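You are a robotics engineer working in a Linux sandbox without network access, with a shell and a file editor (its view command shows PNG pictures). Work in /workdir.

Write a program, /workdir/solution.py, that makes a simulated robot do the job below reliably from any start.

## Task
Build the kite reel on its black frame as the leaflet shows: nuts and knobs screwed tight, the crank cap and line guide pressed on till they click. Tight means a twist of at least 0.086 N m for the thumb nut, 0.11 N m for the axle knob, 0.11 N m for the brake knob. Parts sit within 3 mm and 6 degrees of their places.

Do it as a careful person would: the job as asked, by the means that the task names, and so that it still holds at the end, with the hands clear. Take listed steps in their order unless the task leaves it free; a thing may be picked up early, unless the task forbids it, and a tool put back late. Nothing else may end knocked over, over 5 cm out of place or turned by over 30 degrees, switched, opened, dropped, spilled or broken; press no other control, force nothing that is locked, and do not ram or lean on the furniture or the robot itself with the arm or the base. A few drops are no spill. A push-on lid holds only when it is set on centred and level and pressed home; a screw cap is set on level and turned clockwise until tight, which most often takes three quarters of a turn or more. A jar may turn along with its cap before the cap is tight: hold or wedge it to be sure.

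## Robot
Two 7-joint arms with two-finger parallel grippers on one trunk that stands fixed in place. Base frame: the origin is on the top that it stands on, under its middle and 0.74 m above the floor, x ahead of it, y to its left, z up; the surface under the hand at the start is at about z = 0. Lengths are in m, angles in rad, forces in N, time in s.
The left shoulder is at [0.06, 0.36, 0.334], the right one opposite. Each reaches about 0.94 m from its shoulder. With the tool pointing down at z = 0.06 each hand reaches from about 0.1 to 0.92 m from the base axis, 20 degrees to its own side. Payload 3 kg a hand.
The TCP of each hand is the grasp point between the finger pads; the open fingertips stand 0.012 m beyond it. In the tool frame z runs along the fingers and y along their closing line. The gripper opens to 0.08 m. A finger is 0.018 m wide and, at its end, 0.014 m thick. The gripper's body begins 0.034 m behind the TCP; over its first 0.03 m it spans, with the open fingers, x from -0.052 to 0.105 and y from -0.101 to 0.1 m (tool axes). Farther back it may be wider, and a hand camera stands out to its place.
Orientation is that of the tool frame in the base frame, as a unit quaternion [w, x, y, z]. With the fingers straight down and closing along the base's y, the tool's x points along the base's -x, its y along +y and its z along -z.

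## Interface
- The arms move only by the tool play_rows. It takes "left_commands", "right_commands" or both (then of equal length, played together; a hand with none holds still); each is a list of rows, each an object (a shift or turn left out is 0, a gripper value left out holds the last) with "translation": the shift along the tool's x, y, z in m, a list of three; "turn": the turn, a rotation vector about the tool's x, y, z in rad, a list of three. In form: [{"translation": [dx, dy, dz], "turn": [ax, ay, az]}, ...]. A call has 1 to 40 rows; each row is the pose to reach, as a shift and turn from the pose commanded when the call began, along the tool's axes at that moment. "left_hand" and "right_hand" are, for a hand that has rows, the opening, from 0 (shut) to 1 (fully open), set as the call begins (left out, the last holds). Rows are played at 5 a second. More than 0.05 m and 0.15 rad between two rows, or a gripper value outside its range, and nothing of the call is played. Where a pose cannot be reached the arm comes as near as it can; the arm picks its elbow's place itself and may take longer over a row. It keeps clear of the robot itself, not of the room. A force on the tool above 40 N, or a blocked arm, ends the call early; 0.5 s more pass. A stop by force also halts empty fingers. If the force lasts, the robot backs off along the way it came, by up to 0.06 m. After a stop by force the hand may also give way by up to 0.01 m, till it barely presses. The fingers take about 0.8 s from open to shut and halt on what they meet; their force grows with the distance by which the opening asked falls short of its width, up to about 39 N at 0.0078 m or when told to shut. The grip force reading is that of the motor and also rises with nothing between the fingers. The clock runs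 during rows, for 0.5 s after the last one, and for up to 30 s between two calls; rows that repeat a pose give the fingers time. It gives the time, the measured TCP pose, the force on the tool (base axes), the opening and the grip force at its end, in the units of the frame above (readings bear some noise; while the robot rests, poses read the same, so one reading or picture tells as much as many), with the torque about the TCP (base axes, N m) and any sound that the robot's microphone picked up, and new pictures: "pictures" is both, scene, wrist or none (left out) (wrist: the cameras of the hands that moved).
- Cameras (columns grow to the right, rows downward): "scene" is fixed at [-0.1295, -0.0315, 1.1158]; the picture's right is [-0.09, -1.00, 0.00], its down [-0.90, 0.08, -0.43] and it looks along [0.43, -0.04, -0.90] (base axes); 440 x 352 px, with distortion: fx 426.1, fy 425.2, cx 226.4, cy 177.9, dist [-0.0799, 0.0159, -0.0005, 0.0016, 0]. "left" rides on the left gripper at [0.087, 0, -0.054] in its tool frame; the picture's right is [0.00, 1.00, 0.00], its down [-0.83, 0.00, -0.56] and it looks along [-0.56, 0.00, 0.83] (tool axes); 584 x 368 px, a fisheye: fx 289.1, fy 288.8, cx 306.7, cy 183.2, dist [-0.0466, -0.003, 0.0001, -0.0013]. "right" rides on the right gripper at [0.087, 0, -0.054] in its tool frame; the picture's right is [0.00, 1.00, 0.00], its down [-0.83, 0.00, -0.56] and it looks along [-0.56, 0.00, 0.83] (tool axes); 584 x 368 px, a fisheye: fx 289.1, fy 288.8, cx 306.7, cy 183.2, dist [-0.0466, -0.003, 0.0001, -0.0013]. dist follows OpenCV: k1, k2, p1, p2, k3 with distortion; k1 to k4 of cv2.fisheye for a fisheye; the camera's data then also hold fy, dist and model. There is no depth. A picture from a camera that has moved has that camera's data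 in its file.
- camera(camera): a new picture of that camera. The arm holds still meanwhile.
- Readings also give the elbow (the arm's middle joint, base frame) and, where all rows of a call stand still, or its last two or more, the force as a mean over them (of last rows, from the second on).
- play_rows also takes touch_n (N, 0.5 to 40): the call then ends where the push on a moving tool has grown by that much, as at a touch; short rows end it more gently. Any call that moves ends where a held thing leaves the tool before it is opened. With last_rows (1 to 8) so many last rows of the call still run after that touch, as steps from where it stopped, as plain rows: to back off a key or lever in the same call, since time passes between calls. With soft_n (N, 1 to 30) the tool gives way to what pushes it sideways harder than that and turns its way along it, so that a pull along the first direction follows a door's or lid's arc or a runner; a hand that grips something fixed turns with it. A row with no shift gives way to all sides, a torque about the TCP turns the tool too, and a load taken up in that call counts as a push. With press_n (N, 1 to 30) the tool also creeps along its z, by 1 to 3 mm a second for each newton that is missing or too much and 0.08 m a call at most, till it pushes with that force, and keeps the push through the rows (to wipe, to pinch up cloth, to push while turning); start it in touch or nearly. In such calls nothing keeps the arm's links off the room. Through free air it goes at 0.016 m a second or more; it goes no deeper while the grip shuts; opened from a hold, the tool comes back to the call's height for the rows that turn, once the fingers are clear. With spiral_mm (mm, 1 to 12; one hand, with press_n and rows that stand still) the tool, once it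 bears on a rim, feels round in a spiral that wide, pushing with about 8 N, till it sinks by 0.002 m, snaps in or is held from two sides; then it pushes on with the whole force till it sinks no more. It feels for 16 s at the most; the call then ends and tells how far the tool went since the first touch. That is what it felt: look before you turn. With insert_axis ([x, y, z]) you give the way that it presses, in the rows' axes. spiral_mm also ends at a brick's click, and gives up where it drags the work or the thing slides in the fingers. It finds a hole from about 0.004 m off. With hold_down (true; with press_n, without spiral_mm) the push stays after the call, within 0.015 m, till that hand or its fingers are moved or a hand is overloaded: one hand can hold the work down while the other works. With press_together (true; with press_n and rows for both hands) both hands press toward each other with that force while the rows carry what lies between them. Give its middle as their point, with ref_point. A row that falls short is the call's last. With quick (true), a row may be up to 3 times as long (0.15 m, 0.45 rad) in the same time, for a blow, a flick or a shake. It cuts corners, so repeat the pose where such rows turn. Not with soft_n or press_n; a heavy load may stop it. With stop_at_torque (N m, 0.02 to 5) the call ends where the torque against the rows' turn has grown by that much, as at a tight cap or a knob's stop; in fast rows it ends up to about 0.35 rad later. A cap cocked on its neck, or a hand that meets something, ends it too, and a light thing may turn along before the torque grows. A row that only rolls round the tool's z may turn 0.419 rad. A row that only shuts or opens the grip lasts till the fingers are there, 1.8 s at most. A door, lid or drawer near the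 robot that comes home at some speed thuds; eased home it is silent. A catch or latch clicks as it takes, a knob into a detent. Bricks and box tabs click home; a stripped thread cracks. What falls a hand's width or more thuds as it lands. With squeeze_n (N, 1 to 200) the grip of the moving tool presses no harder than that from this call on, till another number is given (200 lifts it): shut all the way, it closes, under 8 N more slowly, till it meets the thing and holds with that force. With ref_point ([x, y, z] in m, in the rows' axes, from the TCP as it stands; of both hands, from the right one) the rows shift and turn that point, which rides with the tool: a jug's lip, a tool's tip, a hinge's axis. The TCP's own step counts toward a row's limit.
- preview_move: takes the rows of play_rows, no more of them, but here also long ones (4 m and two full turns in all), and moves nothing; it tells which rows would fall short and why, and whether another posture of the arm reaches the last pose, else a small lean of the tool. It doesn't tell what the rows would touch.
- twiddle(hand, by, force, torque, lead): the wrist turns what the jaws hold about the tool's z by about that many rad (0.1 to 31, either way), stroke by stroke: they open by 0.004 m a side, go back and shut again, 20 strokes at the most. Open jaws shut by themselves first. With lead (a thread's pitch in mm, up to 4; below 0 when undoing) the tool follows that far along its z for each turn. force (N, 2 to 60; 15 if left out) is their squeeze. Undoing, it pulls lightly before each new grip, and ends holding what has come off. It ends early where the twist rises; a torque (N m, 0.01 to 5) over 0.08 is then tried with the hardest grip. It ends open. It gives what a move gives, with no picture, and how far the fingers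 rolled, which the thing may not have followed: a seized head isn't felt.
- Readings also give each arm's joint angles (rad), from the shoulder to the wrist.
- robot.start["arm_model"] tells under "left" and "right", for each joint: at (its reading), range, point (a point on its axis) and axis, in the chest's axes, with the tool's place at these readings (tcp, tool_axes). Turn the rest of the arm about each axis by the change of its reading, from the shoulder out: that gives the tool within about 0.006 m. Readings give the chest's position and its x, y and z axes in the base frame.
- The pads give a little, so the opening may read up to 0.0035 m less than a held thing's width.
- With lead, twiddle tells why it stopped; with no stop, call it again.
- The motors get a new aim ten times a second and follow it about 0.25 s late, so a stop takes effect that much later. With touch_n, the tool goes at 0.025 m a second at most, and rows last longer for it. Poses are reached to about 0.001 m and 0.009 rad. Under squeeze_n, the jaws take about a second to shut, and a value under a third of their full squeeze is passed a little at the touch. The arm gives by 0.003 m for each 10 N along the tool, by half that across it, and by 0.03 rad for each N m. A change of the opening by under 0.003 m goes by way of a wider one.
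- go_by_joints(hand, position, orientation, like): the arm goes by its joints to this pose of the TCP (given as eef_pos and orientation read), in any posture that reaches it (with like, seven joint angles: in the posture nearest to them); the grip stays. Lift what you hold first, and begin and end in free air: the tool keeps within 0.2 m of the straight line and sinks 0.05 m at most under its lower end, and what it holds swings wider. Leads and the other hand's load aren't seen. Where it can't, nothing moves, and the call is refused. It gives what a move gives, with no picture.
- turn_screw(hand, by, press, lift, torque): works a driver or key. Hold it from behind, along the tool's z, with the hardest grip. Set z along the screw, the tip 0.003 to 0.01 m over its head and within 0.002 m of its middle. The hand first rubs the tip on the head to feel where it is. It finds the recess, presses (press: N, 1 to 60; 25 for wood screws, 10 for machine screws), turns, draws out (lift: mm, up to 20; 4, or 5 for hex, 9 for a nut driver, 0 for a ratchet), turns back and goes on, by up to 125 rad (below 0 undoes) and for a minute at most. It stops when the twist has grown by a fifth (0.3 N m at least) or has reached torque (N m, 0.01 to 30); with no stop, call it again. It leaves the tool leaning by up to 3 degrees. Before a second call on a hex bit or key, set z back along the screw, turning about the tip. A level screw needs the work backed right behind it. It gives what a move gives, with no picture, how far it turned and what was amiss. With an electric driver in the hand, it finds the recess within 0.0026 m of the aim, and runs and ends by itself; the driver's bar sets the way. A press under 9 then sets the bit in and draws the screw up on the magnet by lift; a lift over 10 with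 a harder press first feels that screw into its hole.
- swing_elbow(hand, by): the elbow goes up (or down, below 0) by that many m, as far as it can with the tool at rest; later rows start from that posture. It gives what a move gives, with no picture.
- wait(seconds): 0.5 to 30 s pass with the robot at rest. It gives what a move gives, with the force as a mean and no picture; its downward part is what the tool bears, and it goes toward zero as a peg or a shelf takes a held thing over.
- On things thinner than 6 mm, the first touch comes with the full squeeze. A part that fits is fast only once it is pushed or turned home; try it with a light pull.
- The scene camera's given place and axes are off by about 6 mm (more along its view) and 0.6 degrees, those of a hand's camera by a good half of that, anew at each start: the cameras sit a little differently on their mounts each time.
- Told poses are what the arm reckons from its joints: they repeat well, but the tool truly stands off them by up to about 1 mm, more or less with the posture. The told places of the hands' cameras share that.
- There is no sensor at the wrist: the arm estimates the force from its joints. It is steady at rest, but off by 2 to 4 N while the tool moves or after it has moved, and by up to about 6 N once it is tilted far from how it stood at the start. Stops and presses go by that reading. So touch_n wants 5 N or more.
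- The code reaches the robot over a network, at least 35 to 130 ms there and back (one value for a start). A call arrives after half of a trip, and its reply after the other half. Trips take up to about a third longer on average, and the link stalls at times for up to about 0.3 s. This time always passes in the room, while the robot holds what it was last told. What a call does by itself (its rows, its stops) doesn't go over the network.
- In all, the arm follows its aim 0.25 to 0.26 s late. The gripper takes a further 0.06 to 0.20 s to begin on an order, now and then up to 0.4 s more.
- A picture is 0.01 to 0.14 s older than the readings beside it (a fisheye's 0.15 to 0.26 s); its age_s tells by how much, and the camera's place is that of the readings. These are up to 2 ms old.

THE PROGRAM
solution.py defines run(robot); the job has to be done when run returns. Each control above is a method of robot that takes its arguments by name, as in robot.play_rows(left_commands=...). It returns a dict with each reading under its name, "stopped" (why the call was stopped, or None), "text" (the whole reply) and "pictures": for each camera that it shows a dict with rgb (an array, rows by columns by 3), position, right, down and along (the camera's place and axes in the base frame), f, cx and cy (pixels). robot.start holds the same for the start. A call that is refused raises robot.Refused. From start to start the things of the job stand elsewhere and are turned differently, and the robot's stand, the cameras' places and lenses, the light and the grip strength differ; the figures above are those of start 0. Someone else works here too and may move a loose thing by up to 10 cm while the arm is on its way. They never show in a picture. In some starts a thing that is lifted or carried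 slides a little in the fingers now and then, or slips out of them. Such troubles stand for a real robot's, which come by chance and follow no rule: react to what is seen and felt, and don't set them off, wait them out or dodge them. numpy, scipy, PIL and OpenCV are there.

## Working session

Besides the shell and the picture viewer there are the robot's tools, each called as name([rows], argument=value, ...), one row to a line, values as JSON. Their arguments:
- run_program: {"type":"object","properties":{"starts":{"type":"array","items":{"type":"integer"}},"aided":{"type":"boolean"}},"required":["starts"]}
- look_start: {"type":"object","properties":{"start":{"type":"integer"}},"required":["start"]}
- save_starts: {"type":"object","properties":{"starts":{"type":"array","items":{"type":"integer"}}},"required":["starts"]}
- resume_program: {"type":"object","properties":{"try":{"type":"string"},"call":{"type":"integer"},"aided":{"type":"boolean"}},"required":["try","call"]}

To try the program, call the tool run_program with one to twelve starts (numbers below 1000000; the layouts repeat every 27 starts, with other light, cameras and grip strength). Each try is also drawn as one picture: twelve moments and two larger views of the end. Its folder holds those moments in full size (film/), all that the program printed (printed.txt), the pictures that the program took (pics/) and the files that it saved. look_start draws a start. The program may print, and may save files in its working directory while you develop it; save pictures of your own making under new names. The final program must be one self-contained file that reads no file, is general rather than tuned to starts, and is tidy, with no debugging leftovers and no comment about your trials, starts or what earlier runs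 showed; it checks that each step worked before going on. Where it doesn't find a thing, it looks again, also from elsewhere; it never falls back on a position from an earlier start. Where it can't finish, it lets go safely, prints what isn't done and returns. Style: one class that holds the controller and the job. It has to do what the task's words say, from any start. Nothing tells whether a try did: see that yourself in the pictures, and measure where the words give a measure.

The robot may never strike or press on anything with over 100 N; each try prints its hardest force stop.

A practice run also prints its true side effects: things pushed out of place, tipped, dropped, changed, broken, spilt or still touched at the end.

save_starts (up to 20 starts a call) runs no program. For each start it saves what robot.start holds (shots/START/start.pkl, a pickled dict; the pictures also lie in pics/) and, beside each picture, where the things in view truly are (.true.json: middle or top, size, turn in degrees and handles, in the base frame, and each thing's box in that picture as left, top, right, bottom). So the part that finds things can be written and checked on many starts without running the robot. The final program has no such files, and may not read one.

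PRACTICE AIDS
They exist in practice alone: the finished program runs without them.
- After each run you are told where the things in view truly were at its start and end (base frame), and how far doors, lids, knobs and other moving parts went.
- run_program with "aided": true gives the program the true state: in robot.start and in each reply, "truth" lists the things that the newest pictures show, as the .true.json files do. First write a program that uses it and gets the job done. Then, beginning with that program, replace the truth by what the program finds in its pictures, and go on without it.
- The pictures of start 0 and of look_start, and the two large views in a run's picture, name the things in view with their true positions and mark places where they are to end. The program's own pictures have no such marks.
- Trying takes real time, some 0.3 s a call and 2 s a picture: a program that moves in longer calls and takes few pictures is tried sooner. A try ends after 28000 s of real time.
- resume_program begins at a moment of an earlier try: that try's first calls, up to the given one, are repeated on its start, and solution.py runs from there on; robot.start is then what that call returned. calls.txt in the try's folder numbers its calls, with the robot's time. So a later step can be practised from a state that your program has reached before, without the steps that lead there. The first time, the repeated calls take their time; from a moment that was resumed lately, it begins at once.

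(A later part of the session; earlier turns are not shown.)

```bash
cd /workdir; ls; ls src dev tools; wc -l src/*; cat tools/build.py
```

```text
dev
pics
runs
shots
solution.py
src
start0
tools
view
dev:
collect.py
exp1.py
exp2.py
layouts.pkl
probe.py
proxy.py
survey.py
truth0.pkl
truths.pkl

src:
a_head.py
b_shapes.py
c_job.py
c_robot.py
d_geom.py
e_kin.py
k_class.py
m_motion.py
v_vision.py
w_find.py
x_plan.py
x_skills.py
z_job.py

tools:
_a.py
base.py
build.py
caltest.py
cam.py
colstat.py
dims.py
fdims.py
gj.py
kin.py
lay.py
mkviews.py
mont.py
off.py
pdims.py
pic.py
plantest.py
seq.py
side.py
sv.py
truth.py
vt.py
   19 src/a_head.py
   33 src/b_shapes.py
   56 src/c_job.py
   27 src/c_robot.py
  147 src/d_geom.py
   73 src/e_kin.py
   19 src/k_class.py
  202 src/m_motion.py
  157 src/v_vision.py
  188 src/w_find.py
   97 src/x_plan.py
  272 src/x_skills.py
  153 src/z_job.py
 1443 total
import sys
S=lambda n:open('/workdir/src/'+n+'.py').read()
ORDER=['a_head','b_shapes','c_robot','d_geom','e_kin','c_job','k_class','m_motion','v_vision','w_find','x_plan','x_skills','z_job']
def text(): 
    import os
    return ''.join(S(n) for n in ORDER if os.path.exists('/workdir/src/'+n+'.py'))
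if __name__=='__main__':
    t=text()
    for n in sys.argv[1:]: t+='\n\n'+open('/workdir/dev/'+n+'.py').read()
    compile(t,'s','exec'); open('/workdir/solution.py','w').write(t); print(len(t.splitlines()),'lines')
```

```bash
cd /workdir; cat src/a_head.py src/b_shapes.py src/c_robot.py
```

```text
"""Builds the kite reel on its frame with two arms, guided by the two hand cameras.

The hands survey the table, calibrate their cameras on the frame and then fit the parts in the
leaflet's order. Every part is found again just before it is gripped, measured in the fingers,
and checked by touch and by sight once it is in place. Lengths are in m and angles in rad.
"""
from itertools import islice, permutations, product
from types import SimpleNamespace

import cv2
import numpy as np
from scipy import ndimage
from scipy.spatial import cKDTree
from scipy.spatial.transform import Rotation

SIDE = {"left": 1.0, "right": -1.0}
OTHER = {"left": "right", "right": "left"}
UP = np.array([0.0, 0.0, 1.0])

# Shapes are lists of upright solids (x, y, a, b, bottom, top), given in mm: a box with half
# sides a and b, or a cylinder of radius a where b is 0. A negative a marks an opening or a
# ring on a top face.
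STUD_RADIUS, CRANK_RADIUS = 0.0402, 0.0575
STUD_ANGLES = np.radians([60.0, 180.0, 300.0])
STUDS = [(1000 * STUD_RADIUS * np.cos(a), 1000 * STUD_RADIUS * np.sin(a)) for a in STUD_ANGLES]
SHAPES = {name: np.array(solids) / 1000 for name, solids in {
    "jig": [(0, -47.2, 31.7, 171.8, 0, 6.1), (0, 110.8, 11.8, 2.8, 6.1, 18.3)]
    + [(x, y, 3.5, 0, 6.1, 6.9) for x in (-24, 24) for y in (-210.1, 116.1)]
    + [(x, y, 4.4, 15, 6.1, 18.3) for x in (-20.1, 20.1) for y in (-75, 80.1)],
    "bar": [(0, -47, 14, 153, 6, 20), (0, -148, 12, 52, 6, 31)],
    "axle": [(0, 0, 4, 0, 20, 78.4), (0, 0, 3, 0, 78.4, 88.9)],
    "brake post": [(0, -86.1, 8, 0, 20, 65.2), (0, -86.1, 3, 0, 65.2, 76.3)],
    "socket": [(0, 92.1, 9.5, 7.7, 20, 31.3), (0, 92.1, -6.2, -4.2, 31.4, 31.4)],
    "stand": [(0, 0, 19, 19, 0, 18)],
    "leaflet": [(2 + z * 0.45, 0, 4, 212, 0, z + 8) for z in range(0, 270, 10)],
    "unseen": [(650, 100, 290, 600, 0, 270)],
    "spacer": [(0, 0, 10.9, 0, 0.5, 9.7), (0, 0, -4.4, 0, 9.8, 9.8)],
    "bearing": [(0, 0, 10.9, 0, 0, 6.5)] + [(0, 0, -r, 0, 7.7, 7.7) for r in (8.5, 6.7, 4.2)],
    "studded flange": [(0, 0, 69.7, 0, 0, 4.2), (0, 0, 16.9, 0, 4.2, 21.9), (0, 0, -11.4, 0, 22, 22)]
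    + [(x, y, 2.5, 0, 4.2, 43.2) for x, y in STUDS],
    "spool": [(0, 0, 58.1, 0, 1.4, 26.2), (0, 0, -43.8, 0, 26.3, 26.3)],
    "crank flange": [(0, 0, 69.7, 0, 0, 3.9), (0, 0, 16.8, 0, 3.9, 15.7), (0, 0, -11.3, 0, 15.8, 15.8),
                     (1000 * CRANK_RADIUS, 0, 3.4, 0, 3.9, 46.2)]
    + [(x, y, -3, 0, 4, 4) for x, y in STUDS],
    "thumb nut": [(0, 0, 9.6, 0, 0.8, 10.8), (0, 0, 9, 0, 10.8, 15.9)],
    "axle knob": [(0, 0, 15, 0, 0.6, 12.3), (0, 0, 14.5, 0, 12.3, 19.2)],
    "crank grip": [(0, 0, 9.9, 0, 0.8, 33.6), (0, 0, -4.4, 0, 33.7, 33.7)],
    "crank cap": [(0, 0, 7.8, 0, 0.5, 11.1)],
    "brake knob": [(0, 0, 20, 0, 1.2, 2.6), (0, 0, 12, 0, 2.6, 12.4), (0, 0, 11.5, 0, 12.4, 21.1)],
    "line guide": [(0, 0, 5.5, 4, 1.1, 10.6), (0, 0, 10.5, 5.4, 10.6, 39.1)],
}.items()}


# The arm: offsets from joint to joint, and balls (x, y, z, radius) that cover each link.
SHOULDER = np.array([0.06, 0.36, 0.334])
LINKS = np.array([[0, 0, 0], [0, 0, 0], [0, 0, 0.316], [0.0825, 0, 0], [-0.0825, 0, 0.384],
                  [0, 0, 0], [-0.088, 0, 0]])
TOOL_LENGTH = 0.207
LINK_BALLS = {link: np.array(balls) / 1000 for link, balls in {
    1: [(0, 55, 0, 65), (0, -55, 0, 65), (0, 0, 90, 62), (0, 0, 160, 60), (0, 0, 230, 60)],
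    3: [(0, 55, 0, 58), (0, -55, 0, 58)],
    4: [(0, 0, -310, 60), (0, 0, -250, 60), (0, 30, -200, 55), (0, 75, -150, 35),
        (0, 80, -100, 35), (0, 80, -50, 40), (0, 65, 0, 55)],
    5: [(0, 0, 0, 50)],
    6: [(0, 0, -250, 48), (0, 0, -200, 48), (0, 0, -140, 48), (0, 60, -125, 30), (0, -60, -125, 30),
        (0, -70, -65, 36), (0, -35, -67, 38), (-12, 0, -67, 42), (0, 35, -67, 38), (0, 70, -65, 36),
        (87, 0, -56, 21), (55, 0, -75, 12), (0, 30, -10, 24), (0, -30, -10, 24)],
}.items()}
RADII = np.concatenate([balls[:, 3] for balls in LINK_BALLS.values()])
UPPER_ARM, FOREARM, WRIST, GRIPPER, FINGERS = 0, 5, 14, 20, 27
TRUNK = np.array(
    [(x, side * (360 + y), z, radius) for side in (1, -1) for x, y, z, radius in (
        (60, 0, 30, 75), (60, 0, 90, 70), (60, 0, 150, 62), (60, 0, 210, 62), (60, 0, 270, 65),
        (-20, 35, 20, 65), (-20, -35, 20, 65), (-20, 0, 70, 65))]
    + [(0, 0, 30, 55), (0, 0, 80, 55), (40, 0, 110, 35)]
    + [(-20 - z / 20, 0, z, 30) for z in range(150, 1000, 50)]) / 1000
PARKED = np.array([-1.1, -0.3, 0.0, 2.2, 0.0, 1.24, -0.3])
FINGERTIP, FULL_OPENING, ARM_MARGIN = 0.012, 0.08, 0.045
CAMERA_PITCH, LENS_CIRCLE, EDGE_TRUST = -0.5982, 1.0, 1.0
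```

```bash
cd /workdir; cat src/d_geom.py src/e_kin.py src/c_job.py src/k_class.py
```

```text
def rot(axis, angle):
    """Rotation matrices about the x (0), y (1) or z (2) axis."""
    angle = np.asarray(angle, float)
    i, j = (axis + 1) % 3, (axis + 2) % 3
    matrix = np.zeros(angle.shape + (3, 3))
    matrix[..., axis, axis] = 1
    matrix[..., i, i] = matrix[..., j, j] = np.cos(angle)
    matrix[..., j, i], matrix[..., i, j] = np.sin(angle), -np.sin(angle)
    return matrix


def wrap(angle, period=2 * np.pi):
    return (angle + period / 2) % period - period / 2


def heading(yaw):
    return np.array([np.cos(yaw), np.sin(yaw), 0.0])


def tool_axes(yaw, lean=0.0):
    """The tool pointing down with its camera looking along yaw; lean swings the tips that way."""
    return rot(2, yaw) @ rot(1, -lean) @ np.diag([-1.0, 1.0, -1.0])


def tool_yaw(axes):
    return np.arctan2(-axes[0, 1], axes[1, 1])


def make_pose(position, yaw=0.0):
    """A pose is (x, y, z, yaw, tilt about x, tilt about y)."""
    return np.r_[position, yaw, 0.0, 0.0]


def pose_axes(pose):
    return rot(0, pose[..., 4]) @ rot(1, pose[..., 5]) @ rot(2, pose[..., 3])


def pose_grid(pose, shift, step, turn=0.0, turn_step=1.0):
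    """Poses on a grid round this one, which is the middle entry."""
    shifts = np.arange(-round(shift / step), round(shift / step) + 1) * step
    turns = np.arange(-round(turn / turn_step), round(turn / turn_step) + 1) * turn_step
    grid = np.meshgrid(shifts, shifts, 0.0, turns, 0.0, 0.0, indexing="ij")
    return pose + np.stack(grid, -1).reshape(-1, 6)


def grown(solids, margin):
    solids = solids[solids[:, 2] > 0]
    return solids + margin * np.c_[np.zeros((len(solids), 2)), np.ones(len(solids)),
                                   solids[:, 3] > 0, -np.ones(len(solids)), np.ones(len(solids))]


def moved(solids, x=0.0, y=0.0, z=0.0):
    return solids + [x, y, 0, 0, z, z]


def hand_solids(opening):
    """The gripper as boxes in the tool's frame: fingertips, finger roots, body, fitting, camera."""
    gap = opening / 2
    fingers = [(0, side * (gap + middle), width, thickness, back, front) for side in (-1, 1)
               for middle, width, thickness, back, front in
               ((0.007, 0.009, 0.007, -0.012, 0.012), (0.014, 0.0105, 0.012, -0.034, -0.012))]
    return np.array(fingers + [(0, 0, 0.024, 0.1, -0.1, -0.034), (0, 0, 0.033, 0.103, -0.1, -0.05),
                               (-0.04, 0, 0.012, 0.018, -0.085, -0.046),
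                               (0.087, 0, 0.018, 0.014, -0.075, -0.036)])


def hand_depth(axes):
    """How far below the TCP the gripper's lowest corner lies."""
    x, _, a, _, _, front = hand_solids(0.0).T
    return (a * abs(axes[2, 0]) - x * axes[2, 0] - front * axes[2, 2]).max()


def edges_of(solids, eye):
    """Points and tangents along the rings, and along the solids' outlines as seen from the eye."""
    points, tangents = [], []

    def line(start, end):
        start, end = np.array(start), np.array(end)
        count = int(np.clip(np.linalg.norm(end - start) / 0.00151, 2, 30))
        points.append(start + (np.arange(count)[:, None] + 0.5) / count * (end - start))
        tangents.append(np.tile((end - start) / np.linalg.norm(end - start), (count, 1)))

    def arc(x, y, z, radius, first, last):
        count = 2 + int(np.clip(radius / 0.0012, 2, 20) * (last - first))
        angles = first + (np.arange(count) + 0.5) / count * (last - first)
        points.append(np.c_[x + radius * np.cos(angles), y + radius * np.sin(angles), 0 * angles + z])
        tangents.append(np.c_[-np.sin(angles), np.cos(angles), 0 * angles])

    for x, y, a, b, bottom, top in solids:
        if b:
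            corners = [(x - a, y - b), (x + a, y - b), (x + a, y + b), (x - a, y + b)]
            facing = [eye[0] < x - a, eye[1] < y - b, eye[0] > x + a, eye[1] > y + b]
            for k, corner in enumerate(corners):
                z = bottom if facing[k] else top
                line((*corners[k - 1], z), (*corner, z))
                if a > 0 and facing[k] != facing[(k + 1) % 4]:
                    line((*corner, bottom), (*corner, top))
        elif a < 0:
            arc(x, y, top, -a, 0.0, 2 * np.pi)
        else:
            towards = np.arctan2(eye[1] - y, eye[0] - x)
            half = np.arccos(min(1.0, a / (np.hypot(eye[0] - x, eye[1] - y) + 1e-9)))
            arc(x, y, bottom, a, towards - half, towards + half)
            arc(x, y, top, a, towards + half, towards - half + 2 * np.pi)
            for angle in (towards - half, towards + half):
                flank = x + a * np.cos(angle), y + a * np.sin(angle)
                line((*flank, bottom), (*flank, top))
    return np.vstack(points), np.vstack(tangents)


def hidden(points, eye, solids):
    """Which points have one of the solids between them and the eye."""
    x, y, a, b, bottom, top = grown(solids, -0.0002).T
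    start = points[..., None, :] - np.c_[x, y, (bottom + top) / 2]
    way = (eye - points)[..., None, :] + 1e-12
    half = np.c_[a, np.where(b > 0, b, a), (top - bottom) / 2]
    first, second = (-half - start) / way, (half - start) / way
    enter, leave = np.minimum(first, second).max(-1), np.maximum(first, second).min(-1)
    length = (way[..., :2] ** 2).sum(-1)
    nearest = -(start[..., :2] * way[..., :2]).sum(-1) / length
    miss = ((start[..., :2] + nearest[..., None] * way[..., :2]) ** 2).sum(-1)
    chord = np.sqrt(np.maximum(a * a - miss, 0) / length)
    enter = np.where(b > 0, enter, np.maximum(enter, nearest - chord))
    leave = np.where(b > 0, leave, np.minimum(leave, nearest + chord))
    return (np.maximum(enter, 0) < np.minimum(leave, 1)).any(-1)



def name_colours(image):
    """Each pixel's colour, as an index into PALETTE, and its lightness beside the table's wood."""
    logs = np.log(image + 6)
    tones = np.dstack([logs[..., 0] - logs[..., 1], logs[..., 2] - logs[..., 1], logs[..., 1]])
    woody = (np.abs(tones - WOOD_TONE) < [0.2, 0.25, 1.0]).all(-1)
    tones -= np.median(tones[woody], axis=0) if woody.sum() > 500 else WOOD_TONE
    colours = (tones[..., :2] @ PALETTE.T - (PALETTE ** 2).sum(1) / 2).argmax(-1)
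    colours[(colours == WOOD) & (tones[..., 1] > 0.08) & (tones[..., 2] < -0.4)] = BROWN
    return colours, tones[..., 2]


def thing(kind, pose, state, **more):
    return SimpleNamespace(kind=kind, pose=pose, state=state, **more)


def distance(first, second):
    """The distance between two places or poses as seen from above."""
    return np.linalg.norm(first[:2] - second[:2])


def top_points(solids, step=0.004):
    """Points that cover the top faces of the solids."""
    points = []
    for x, y, a, b, _, top in solids[solids[:, 2] > 0]:
        across, along = np.meshgrid(*(np.linspace(-1, 1, int(2 * half / step) + 3)
                                      for half in (a, b or a)))
        shrink = 1.0 if b else np.maximum(1.0, np.hypot(across, along))
        points.append(np.c_[(x + a * across / shrink).ravel(),
                            (y + (b or a) * along / shrink).ravel(), np.full(across.size, top)])
    return np.vstack(points)


def joint_frames(hand, joints):
    """The place and axes of each joint's frame; the last one is the tool's."""
    joints = np.asarray(joints, float)
    place = np.broadcast_to(SHOULDER * [1, SIDE[hand], 1], joints.shape[:-1] + (3,))
    axes, frames = np.eye(3), []
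    for k in range(7):
        place = place + axes @ LINKS[k]
        axes = axes @ (rot(1, joints[..., k]) if k % 2 else rot(2, -SIDE[hand] * joints[..., k]))
        frames.append((place, axes))
    return frames[:6] + [(place + TOOL_LENGTH * axes[..., 2], axes)]


def arm_balls(hand, joints):
    frames = joint_frames(hand, joints)
    return np.concatenate([frames[k][0][..., None, :] + balls[:, :3] @ frames[k][1].swapaxes(-1, -2)
                           for k, balls in LINK_BALLS.items()], -2)


def ball_gap(centres, radii, other_centres, other_radii):
    distances = np.linalg.norm(centres[..., :, None, :] - other_centres[..., None, :, :], axis=-1)
    return (distances - radii[:, None] - other_radii).min((-1, -2))


def rest_posture(hand, work):
    """The arm's rest while the other works there; close by, the shoulder turns its narrow side to it."""
    ahead, across = work[0] - SHOULDER[0], SHOULDER[1] - SIDE[hand] * work[1]
    if np.hypot(ahead, across) > 0.3:
        return PARKED
    facing = np.arctan2(across, ahead)
    swing = wrap(facing + 1.1, np.pi) - 1.1
    return np.array([swing, -0.15 * np.cos(facing - swing), -1.4 - swing, 1.9, 0.0, 1.24, -0.3])


def postures(hand, position, axes, rolls):
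    """Closed-form inverse kinematics: four postures for each angle of the last joint."""
    sense = -SIDE[hand]
    rolls = np.repeat(rolls, 4)
    wrist_way, shoulder_way = np.resize([1, 1, -1, -1], len(rolls)), np.resize([1, -1], len(rolls))
    flange = axes @ rot(2, -sense * rolls)
    wrist = position - TOOL_LENGTH * axes[:, 2] - flange @ LINKS[6]
    reach = SHOULDER * [1, SIDE[hand], 1] - wrist
    upper, fore = LINKS[2] + LINKS[3], LINKS[4]
    lengths = np.linalg.norm(upper), np.linalg.norm(fore)
    with np.errstate(invalid="ignore"):
        elbow = (np.arccos(((reach ** 2).sum(1) - upper @ upper - fore @ fore) / 2 / np.prod(lengths))
                 + np.arctan2(upper[0], upper[2]) - np.arctan2(fore[0], fore[2]))
        from_elbow = -rot(1, -elbow) @ upper - fore
        from_flange = np.einsum("nij,ni->nj", flange, reach)
        bend = (wrist_way * np.arccos(from_elbow[:, 2] / np.hypot(*from_flange[:, ::2].T))
                - np.arctan2(from_flange[:, 0], from_flange[:, 2]))
    bend = wrap(bend - 1.3) + 1.3
    from_wrist = np.einsum("nij,nj->ni", rot(1, bend), from_flange)
    twist = wrap(np.arctan2(from_elbow[:, 1], from_elbow[:, 0])
                 - np.arctan2(from_wrist[:, 1], from_wrist[:, 0]))
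    arm = flange @ rot(1, -bend) @ rot(2, -twist) @ rot(1, -elbow)
    return np.c_[sense * np.arctan2(shoulder_way * arm[:, 1, 2], shoulder_way * arm[:, 0, 2]),
                 shoulder_way * np.arccos(np.clip(arm[:, 2, 2], -1, 1)),
                 sense * np.arctan2(shoulder_way * arm[:, 2, 1], -shoulder_way * arm[:, 2, 0]),
                 elbow, sense * twist, bend, rolls]

TRAVEL_HEIGHT, SURVEY_HEIGHT = 0.17, 0.33
STATIONS = ((0.3, 0.65), (0.42, 0.45), (0.38, 0.2), (0.28, 0.05), (0.3, -0.2))
SURVEY = ((0.36, 0.58, 0), (0.33, 0.08, 0), (0.24, 0.14, np.pi), (0.36, 0.1, np.pi), (0.46, 0.36, np.pi),
          (0.33, 0.64, np.pi))

# Colours are (log red/green, log blue/green), counted from the table's wood.
WOOD_TONE = np.array([0.3, -0.47, 4.8], np.float32)
WOOD, GREY, RED, YELLOW, ORANGE, TEAL, BLUE, GREEN, BROWN = range(9)
PALETTE = np.array([(0, 0), (-0.22, 0.38), (0.8, 0.31), (-0.04, -0.8), (0.44, -0.43), (-0.9, 0.3),
                    (-0.75, 0.9), (-0.7, -0.38)], np.float32)
COLOURS = {"spacer": GREY, "studded flange": BLUE, "bearing": GREY, "spool": GREY, "crank flange": RED,
           "thumb nut": YELLOW, "axle knob": GREY, "crank grip": GREY, "crank cap": GREEN,
           "brake knob": ORANGE, "line guide": TEAL}
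BLACK_KINDS = ("axle knob", "crank grip")
CELL = 0.004
TABLE_GRID = np.stack(np.meshgrid(np.arange(-0.1, 0.9, CELL), np.arange(-1, 1, CELL), 0.0,
                                  indexing="ij"), -1)[:, :, 0]
FRAME_KINDS = ("jig", "bar", "axle", "brake post", "socket")
SYMMETRY = {"studded flange": 2 * np.pi / 3, "crank flange": 2 * np.pi, "line guide": np.pi}
RADIUS = {kind: solids[:, 2].max() for kind, solids in SHAPES.items()}
HEIGHT = {kind: solids[:, 5].max() for kind, solids in SHAPES.items()}

# A grip is the part's width there and the fingertips' height over its foot.
GRIPS = {"spacer": (0.022, 0.002), "studded flange": (0.034, 0.013), "bearing": (0.022, 0.003),
         "spool": (0.015, 0.015), "crank flange": (0.034, 0.006), "thumb nut": (0.019, 0.006),
         "axle knob": (0.03, 0.007), "crank grip": (0.02, 0.018), "crank cap": (0.016, 0.003),
         "brake knob": (0.026, 0.007), "line guide": (0.022, 0.013)}
SPOOL_WALL = 0.0515
LARGE = ("studded flange", "spool", "crank flange")
YAWS = np.arange(-12, 12) * np.pi / 12
LEANS = (0.0, -0.2, 0.2, -0.35, 0.35, 0.42, -0.5, -0.6, -0.7, -0.8, -0.9, -1.0)

# A post is its place beside the axle, whether it turns with the reel, and its shape.
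POSTS = {"axle": ((0.0, 0.0), False, SHAPES["axle"]),
         "brake post": ((0.0, -0.0861), False, moved(SHAPES["brake post"], y=0.0861)),
         "socket": ((0.0, 0.0921), False, moved(SHAPES["socket"], y=-0.0921)),
         "studs": ((0.0, 0.0), True, np.vstack([SHAPES["axle"], moved(SHAPES["studded flange"][3:], z=0.03)])),
         "pin": ((CRANK_RADIUS, 0.0), True, np.array([[0, 0, 0.0034, 0, 0.064, 0.106]])),
         **{f"stud {k + 1}": (np.array(stud) / 1000, True, np.array([[0, 0, 0.0025, 0, 0.064, 0.0732]]))
            for k, stud in enumerate(STUDS)}}

# The leaflet's steps: the part, its post, and the height of its foot when it is let go and when home.
STEPS = [SimpleNamespace(kind=kind, post=post, let_go=let_go, seat=seat) for kind, post, let_go, seat in (
    ("spacer", "axle", 0.045, 0.02), ("studded flange", "axle", 0.032, 0.03),
    ("bearing", "axle", 0.049, 0.046), ("spool", "studs", 0.034, 0.034),
    ("crank flange", "studs", 0.06, 0.06), ("bearing", "axle", 0.073, 0.07),
    ("thumb nut", "stud 1", 0.069, 0.064), ("thumb nut", "stud 2", 0.069, 0.064),
    ("thumb nut", "stud 3", 0.069, 0.064), ("axle knob", "axle", 0.0845, 0.078),
    ("crank grip", "pin", 0.064, 0.064), ("crank cap", "pin", 0.1005, 0.099),
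    ("brake knob", "brake post", 0.0725, 0.066), ("line guide", "socket", 0.025, 0.022))]

# A screw has a pitch, a twist to reach, the squeeze that can give it, and the angle of one stroke.
SCREWS = {"thumb nut": (0.0008, 0.086, 18.0, 1.5), "axle knob": (0.001, 0.11, 14.0, 3.6),
          "brake knob": (0.001, 0.11, 17.0, 3.6)}
THREAD_TURN = 12 * np.pi


CAMERA_AXES = rot(1, CAMERA_PITCH) @ rot(2, np.pi / 2)
TOPS = {kind: top_points(solids, 0.008 if kind == "leaflet" else 0.004)
        for kind, solids in SHAPES.items()}


class ReelBuilder:
    """The robot's controller and the job of building the reel."""

    def __init__(self, robot):
        self.robot, self.reading = robot, robot.start
        self.limits = np.array(robot.start["arm_model"]["left"]["range"])
        self.aim = {hand: (self.tcp(hand), self.tool(hand)) for hand in SIDE}
        self.mount = {hand: np.zeros(6) for hand in SIDE}
        self.held, self.resting = {hand: None for hand in SIDE}, set()
        self.fixtures, self.parts = [thing("unseen", np.zeros(6), "fixed")], []
        self.edge_distance = self.frame = self.reel_yaw = None
```

```bash
cd /workdir; cat src/m_motion.py src/v_vision.py
```

```text
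    # ---------------------------------------------------------------- readings and plain moves

    def call(self, control, **arguments):
        self.reading = getattr(self.robot, control)(**arguments)
        return self.reading

    def tcp(self, hand):
        return np.array(self.reading[hand + "_eef_pos"])

    def tool(self, hand):
        return Rotation.from_quat(np.roll(self.reading[hand + "_orientation"], -1)).as_matrix()

    def joints(self, hand):
        return np.array(self.reading[hand + "_joint angles"])

    def width(self, hand):
        return self.reading[hand + "_grip_width"]

    def took_aim(self, hand, position=None, axes=None):
        """Notes the commanded pose, from which rows count; after a stop it is the measured one."""
        if position is None or np.linalg.norm(position - self.tcp(hand)) > 0.015:
            position, axes = self.tcp(hand), self.tool(hand)
        self.aim[hand] = position, axes

    def move(self, hand, position, axes=None, step=0.04, rest=0, **options):
        """Moves the tool along a straight line; tells whether it went the whole way."""
        start, frame = self.aim[hand]
        axes = frame if axes is None else axes
        shift, turn = (position - start) @ frame, Rotation.from_matrix(frame.T @ axes).as_rotvec()
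        count = min(40 - rest, 1 + int(max(np.linalg.norm(shift) / step, np.linalg.norm(turn) / 0.1)))
        rows = [{"translation": (shift * share).tolist(), "turn": (turn * share).tolist()}
                for share in np.minimum(np.arange(1, count + rest + 1) / count, 1)]
        reply = self.call("play_rows", **{hand + "_commands": rows}, **options)
        self.took_aim(hand, None if reply["stopped"] or "press_n" in options else position, axes)
        return not reply["stopped"]

    def shift(self, hand, by, **options):
        return self.move(hand, self.aim[hand][0] + by, **options)

    def set_opening(self, hand, opening):
        share = float(np.clip(opening / FULL_OPENING, 0, 1))
        self.shift(hand, np.zeros(3), rest=2, **{hand + "_hand": share})

    def settle(self, hand, position, axes):
        """Nudges the tool until the measured pose is this one; joint friction leaves it short."""
        for _ in range(7):
            miss = position - self.tcp(hand)
            turn = Rotation.from_matrix(axes @ self.tool(hand).T).as_rotvec()
            if np.abs(miss / [1, 1, 2.5]).max() < 0.00026 and np.abs(turn).max() < 0.007:
                return
            self.move(hand, self.aim[hand][0] + 0.6 * miss,
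                      Rotation.from_rotvec(0.5 * turn).as_matrix() @ self.aim[hand][1])

    # ---------------------------------------------------------------- planning the way

    def obstacles(self, things=None, without=None):
        """Points on top of these things, or of everything that stands on the table."""
        return np.vstack([np.array([[9.0, 9.0, -1.0]])] + [
            item.pose[:3] + TOPS[item.kind] @ pose_axes(item.pose).T
            for item in things or self.fixtures + self.parts if item is not without and item.state != "held"])

    @staticmethod
    def hand_gap(position, axes, opening, points):
        """The least distance between the points and the gripper on its way down to this pose."""
        points = points[(np.abs(points[:, :2] - position[:2]) < 0.17).all(1)]
        if axes[2, 2] > -0.999:
            points = np.vstack([points - depth * UP for depth in (0, 0.01, 0.02, 0.035, 0.05, 0.07, 0.1)])
        local = (points - position) @ axes
        local = local[(np.abs(local[:, :2]) < 0.13).all(1) & (local[:, 2] < 0.04)][:, None]
        x, y, a, b, _, front = hand_solids(opening).T
        outside = np.stack([np.abs(local[..., 0] - x) - a, np.abs(local[..., 1] - y) - b,
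                            local[..., 2] - front], -1)
        gaps = np.linalg.norm(np.maximum(outside, 0), axis=-1) + np.minimum(outside.max(-1), 0)
        return gaps.min(initial=0.025)

    @staticmethod
    def robot_gap(hand, joints, other_joints):
        """The arm's least distance from the trunk, the other arm and itself."""
        balls = arm_balls(hand, joints)[..., :FINGERS, :]
        centres = np.vstack([TRUNK[:, :3], arm_balls(OTHER[hand], other_joints)])
        radii, sizes = RADII[:FINGERS], np.r_[TRUNK[:, 3], RADII + ARM_MARGIN]
        return np.min([
            ball_gap(balls[..., FOREARM:, :], radii[FOREARM:], centres, sizes),
            ball_gap(balls[..., WRIST:, :], radii[WRIST:], balls[..., :FOREARM, :], radii[:FOREARM]),
            ball_gap(balls[..., GRIPPER:, :], radii[GRIPPER:], balls[..., FOREARM:WRIST - 1, :],
                     radii[FOREARM:WRIST - 1])], axis=0)

    def posture(self, hand, position, axes, room, roll_room=0.15):
        """The plainest posture above this pose from which the tool can come straight down to it.

        Returns the joint angles and their cost, or None if no posture is clear all the way.
        """
        rolls = np.arange(*self.limits[6], 0.05)
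        joints = np.array([postures(hand, np.r_[position[:2], z], axes, rolls)
                           for z in np.linspace(max(position[2], TRAVEL_HEIGHT), position[2], 4)])
        margins = np.minimum(joints - self.limits[:, 0], self.limits[:, 1] - joints)
        margins = np.nan_to_num(margins - np.r_[np.full(6, 0.04), roll_room], nan=-1.0)
        either_shoulder = margins.reshape(4, -1, 2, 7).max(2).min(0).repeat(2, 0)
        margins = np.minimum(margins[0], either_shoulder)
        usable = (margins > 0).all(1) & (np.ptp(joints[..., 4], axis=0) < 1.5)
        if not usable.any():
            return None
        costs = (np.abs(joints[0][:, [2, 4]]).sum(1) + 4 * np.maximum(0.2 - margins, 0).sum(1))[usable]
        order = np.argsort(costs)
        order = np.r_[order[:8], order[8::4]]
        joints, costs = joints[:, usable][:, order], costs[order]
        table_gaps = room.query(arm_balls(hand, joints[-1])[:, :GRIPPER])[0] - RADII[:GRIPPER]
        robot_gaps = self.robot_gap(hand, joints, rest_posture(OTHER[hand], position))
        gaps = np.minimum(robot_gaps.min(0), table_gaps.min(1) - 0.01)
        costs = np.where(gaps > 0.003, costs + 30 * np.maximum(0.03 - gaps, 0), np.inf)
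        return (joints[0, costs.argmin()], costs.min()) if np.isfinite(costs.min()) else None

    def way_gap(self, hand, start, end, room):
        """The least clearance of the arm and its load on a straight way in joint space."""
        joints = np.linspace(start, end, 2 + int(np.abs(end - start).max() / 0.07))
        balls = arm_balls(hand, joints)
        gaps = [self.robot_gap(hand, joints, self.joints(OTHER[hand])).min(),
                (room.query(balls)[0] - RADII).min(), (balls[..., 2] - RADII).min() - 0.06]
        if held := self.held[hand]:
            place, axes = joint_frames(hand, joints)[6]
            rims = edges_of(SHAPES[held.part.kind], UP)[0][::12] @ held.axes.T + held.offset
            rims = place[:, None] + rims @ axes.swapaxes(-1, -2)
            gaps += [room.query(rims)[0].min(),
                     ball_gap(rims, np.zeros(rims.shape[1]), TRUNK[:, :3], TRUNK[:, 3]).min()]
        return min(gaps)

    def clear_ways(self, hand, start, goal):
        """Ways between two postures as lists of stops: short, roomy ones first, then narrow ones."""
        room = cKDTree(self.obstacles())
        wanted = min(0.025, *(self.way_gap(hand, end, end, room) - 0.004 for end in (start, goal)))

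        def candidates():
            yield np.array([start, goal])
            stations = [found[0] for (x, y), z in product(STATIONS, (0.2, 0.34))
                        if (found := self.posture(hand, np.array([x, y * SIDE[hand], z]),
                                                  tool_axes(0.0), room))]
            detours = [np.array([start, *stops, goal]) for count in (1, 2)
                       for stops in permutations(stations, count)]
            detours.sort(key=lambda way: np.linalg.norm(np.diff(way[:, :6], axis=0), axis=1).sum())
            yield from detours[:60]

        narrow = []
        for way in candidates():
            way[:, 6] = np.linspace(start[6], goal[6], len(way))
            gap = min(self.way_gap(hand, a, b, room) for a, b in zip(way, way[1:]))
            if gap >= wanted:
                yield way
            elif gap >= wanted - 0.017:
                narrow.append((gap - 0.003 * len(way), way))
        yield from (way for _, way in sorted(narrow, key=lambda entry: -entry[0]))

    def go_to_joints(self, hand, goal, tries=3):
        """Goes to a posture on a checked way, in stages short enough for the arm to keep to it."""
        start = self.joints(hand)
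        for way in islice(self.clear_ways(hand, start, goal), tries):
            stages = [np.linspace(a, b, 2 + int(np.abs(b - a)[:6].max() / 1.2))[1:]
                      for a, b in zip(way, way[1:])]
            try:
                for joints in np.vstack(stages):
                    place, axes = joint_frames(hand, joints)[6]
                    reply = self.call(
                        "go_by_joints", hand=hand, position=place.tolist(), like=joints.tolist(),
                        orientation=np.roll(Rotation.from_matrix(axes).as_quat(), 1).tolist())
                    self.took_aim(hand, None if reply["stopped"] else place, axes)
                    if reply["stopped"]:
                        return False
                return True
            except self.robot.Refused:
                if np.abs(self.joints(hand) - start).max() > 0.05:
                    return self.go_to_joints(hand, goal, tries - 1)
        return False

    def rise(self, hand, height):
        if self.aim[hand][0][2] < height - 0.002:
            self.shift(hand, UP * (height - self.aim[hand][0][2]))

    def park(self, hand, rest=PARKED):
        """Takes the arm to its rest at the side, trying again from higher up if it must."""
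        if np.abs(self.joints(hand) - rest).max() < 0.2:
            return
        if rest_posture(hand, self.tcp(OTHER[hand])) is not PARKED and hand in self.resting:
            self.park(OTHER[hand])
        for height in (TRAVEL_HEIGHT, 0.26, SURVEY_HEIGHT):
            self.rise(hand, height)
            if self.go_to_joints(hand, rest):
                self.resting.add(hand)
                return
        raise RuntimeError(f"the {hand} arm finds no way to its rest")

    def travel(self, hand, position, axes, above=0.0, roll_room=0.15):
        """Takes the tool over the things on the table and down to this pose, or to above it."""
        found = self.posture(hand, position, axes, cKDTree(self.obstacles()), roll_room)
        if not found:
            return False
        rest = rest_posture(OTHER[hand], position)
        if rest is not PARKED or OTHER[hand] not in self.resting:
            self.park(OTHER[hand], rest)
        self.rise(hand, TRAVEL_HEIGHT)
        self.resting.discard(hand)
        return (self.go_to_joints(hand, found[0])
                and (position[2] >= TRAVEL_HEIGHT or self.move(hand, position + above * UP, axes)))

    # ---------------------------------------------------------------- cameras

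    def make_view(self, hand, picture):
        """Bundles a hand camera's picture with its lens, its told place and the tool's pose."""
        axes = np.array([picture["right"], picture["down"], picture["along"]], float).T
        axes = Rotation.from_matrix(axes).as_matrix()
        image = cv2.GaussianBlur(picture["rgb"].astype(np.float32), (0, 0), 0.6)
        colours, lightness = name_colours(image)
        return SimpleNamespace(
            hand=hand, axes=axes, place=np.array(picture["position"], float),
            focus=np.array([picture["f"], picture["fy"]]),
            middle=np.array([picture["cx"], picture["cy"]]), dist=np.array(picture["dist"]),
            image=image, colours=colours, lightness=lightness, tcp=self.tcp(hand),
            tool=axes @ CAMERA_AXES.T, opening=self.width(hand), held=self.held[hand],
            time=self.reading["time"])

    def look(self, hand):
        self.call("wait", seconds=0.5)
        return self.make_view(hand, self.robot.camera(camera=hand)["pictures"][hand])

    def eye(self, view, mount=None):
        """The camera's true place and axes: the told ones, corrected by the calibration."""
        mount = self.mount[view.hand] if mount is None else mount
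        return (view.place + view.axes @ mount[:3],
                view.axes @ Rotation.from_rotvec(mount[3:]).as_matrix())

    def project(self, view, points, mount=None):
        place, axes = self.eye(view, mount)
        local = (points - place) @ axes
        across = np.hypot(local[..., 0], local[..., 1]) + 1e-12
        angle = np.arctan2(across, local[..., 2])
        bent = angle * np.polyval(np.r_[view.dist[::-1], 1.0], np.minimum(angle, 1.4) ** 2)
        return local[..., :2] * (bent / across)[..., None] * view.focus + view.middle

    def on_plane(self, view, pixels, height):
        """Where the rays of these pixels meet the level plane at that height."""
        flat = (np.asarray(pixels, float) - view.middle) / view.focus
        bent = np.linalg.norm(flat, axis=-1) + 1e-12
        angle = bent
        for _ in range(8):
            angle = bent / np.polyval(np.r_[view.dist[::-1], 1.0], angle ** 2)
        place, axes = self.eye(view)
        rays = np.concatenate([flat * (np.sin(angle) / bent)[..., None],
                               np.cos(angle)[..., None]], -1) @ axes.T
        return place + rays * ((height - place[2]) / np.minimum(rays[..., 2], -1e-3))[..., None]

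    def in_sight(self, view, points, past_load=True):
        """Which points lie in the picture, hidden neither by the hand nor by what it holds."""
        pixels = self.project(view, points)
        rows, columns = view.image.shape[:2]
        seen = ((pixels > 3) & (pixels < [columns - 4, rows - 4])).all(-1)
        seen &= np.linalg.norm((pixels - view.middle) / view.focus, axis=-1) < LENS_CIRCLE
        place = self.eye(view)[0]
        gripper = hand_solids(view.opening)[:-1] + [0, 0, 0.001, 0.001, 0, 0.001]
        seen &= ~hidden((points - view.tcp) @ view.tool, (place - view.tcp) @ view.tool, gripper)
        if view.held and past_load:
            origin, axes = view.tcp + view.tool @ view.held.offset, view.tool @ view.held.axes
            seen &= ~hidden((points - origin) @ axes, (place - origin) @ axes,
                            grown(SHAPES[view.held.part.kind], 0.002))
        return seen

    # ---------------------------------------------------------------- fitting shapes to edges

    def outline(self, view, solids, pose, cover=(), past_load=True):
        """The points and tangents of the solids' edges that this view can see."""
        axes = pose_axes(pose)
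        place = (self.eye(view)[0] - pose[:3]) @ axes
        points, tangents = edges_of(solids, place)
        seen = ~hidden(points, place, np.vstack([solids, *cover]))
        seen &= self.in_sight(view, pose[:3] + points @ axes.T, past_load)
        return points[seen], tangents[seen]

    def profiles(self, view, points, tangents, poses, steps):
        """Edge strength across each outline point, at these steps in pixels, for each pose."""
        axes = np.swapaxes(pose_axes(poses), -1, -2)
        world = poses[..., None, :3] + points @ axes
        pixels = self.project(view, world)
        along = self.project(view, world + 1e-4 * tangents @ axes) - pixels
        normals = along[..., ::-1] * [1, -1] / (np.linalg.norm(along, axis=-1)[..., None] + 1e-12)
        spots = (pixels[..., None, :] + normals[..., None, :] * steps[:, None]).astype(np.float32)
        spots = spots.reshape((len(poses), -1, 2) if poses.ndim > 1 else (-1, len(steps), 2))
        colours = cv2.remap(view.image, spots, None, cv2.INTER_CUBIC, None, cv2.BORDER_REPLICATE)
        colours = colours.reshape(pixels.shape[:-1] + (len(steps), 3))
        change = (colours[..., 2:, :] - colours[..., :-2, :]) / (steps[2] - steps[0])
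        grey = change.mean(-1)
        strength = np.sqrt(grey ** 2 + 2 * ((change - grey[..., None]) ** 2).sum(-1))
        return pixels, normals, strength / (colours.mean((-1, -2))[..., None] + 40)

    def best_pose(self, view, solids, poses, cover=(), past_load=True):
        """Of several poses, the one whose outline lies best on the picture's edges."""
        middle = poses[len(poses) // 2]
        points, tangents = self.outline(view, solids, middle, cover, past_load)
        if len(points) < 8:
            return middle, 0.0
        thin = slice(None, None, 1 + len(points) // 250)
        strength = self.profiles(view, points[thin], tangents[thin], poses,
                                 np.array([-1.0, 0.0, 1.0]))[2][..., 0]
        scores = (strength / (strength + 0.06)).mean(-1)
        return poses[scores.argmax()], scores.max()

    def match(self, view, solids, pose, reach, cover=(), past_load=True):
        """Pairs each outline point with the strongest edge within reach pixels of it."""
        points, tangents = self.outline(view, solids, pose, cover, past_load)
        if len(points) < 4:
            return None
        steps = np.arange(-reach - 1, reach + 1.01, 0.5)
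        pixels, normals, strength = self.profiles(view, points, tangents, pose, steps)
        before, here, after = strength[:, :-2], strength[:, 1:-1], strength[:, 2:]
        steps = steps[2:-2]
        peaks = here * (here >= before) * (here > after)
        rows = np.arange(len(points))
        best = rows, (peaks * np.exp(-0.5 * (steps / reach) ** 2)).argmax(1)
        curve = np.minimum(before[best] - 2 * here[best] + after[best], -1e-9)
        shift = steps[best[1]] + 0.25 * np.clip((before[best] - after[best]) / curve, -1, 1)
        return SimpleNamespace(view=view, points=points, normals=normals,
                               pixels=pixels + normals * shift[:, None],
                               weights=peaks[best] ** 2 / (peaks[best] ** 2 + 0.04 ** 2))

    def solve(self, matches, pose, prior, spread, scale, mount_spread=(0.0,) * 6):
        """Robust least squares for a pose, and for the camera's mount where that is left free.

        Returns the pose, the mount and the share of the outline that lies on an edge.
        """
        hand = matches[0].view.hand
        state, prior = np.r_[pose, self.mount[hand]], np.r_[prior, np.zeros(6)]
        spread = np.r_[spread, mount_spread]
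        free = np.flatnonzero(spread)
        strengths = np.concatenate([m.weights for m in matches])

        def misses(x):
            axes = pose_axes(x[:6])
            return np.concatenate([
                ((self.project(m.view, x[:3] + m.points @ axes.T,
                               x[6:] if m.view.hand == hand else None) - m.pixels)
                 * m.normals).sum(1) for m in matches])

        miss = misses(state)
        slopes = np.array([(misses(state + 1e-5 * np.eye(12)[k]) - miss) / 1e-5 for k in free]).T
        for softness in (3.0, 1.5, 1.0, 1.0):
            weights = EDGE_TRUST * strengths / (1 + (miss / (scale * softness)) ** 2) ** 2
            stiffness = slopes.T @ (slopes * weights[:, None]) + np.diag(spread[free] ** -2.0)
            pull = slopes.T @ (weights * miss) + (state - prior)[free] / spread[free] ** 2
            state[free] -= np.linalg.solve(stiffness, pull)
            miss = misses(state)
        return state[:6], state[6:], float(np.mean(strengths * (np.abs(miss) < 0.9)))

    def fit(self, views, solids, pose, spread, cover=(), reach=3.0, past_load=True):
        """Refines the pose of the solids on the edges in these views; also gives the fit's worth."""
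        prior, worth = pose.copy(), 0.0
        for reach, scale in ((reach, reach / 2), (2.0, 0.9), (1.5, 0.6)):
            matches = [m for view in views
                       if (m := self.match(view, solids, pose, reach, cover, past_load))]
            if not matches:
                return prior, 0.0
            pose, _, worth = self.solve(matches, pose, prior, spread, scale)
        return pose, worth
```

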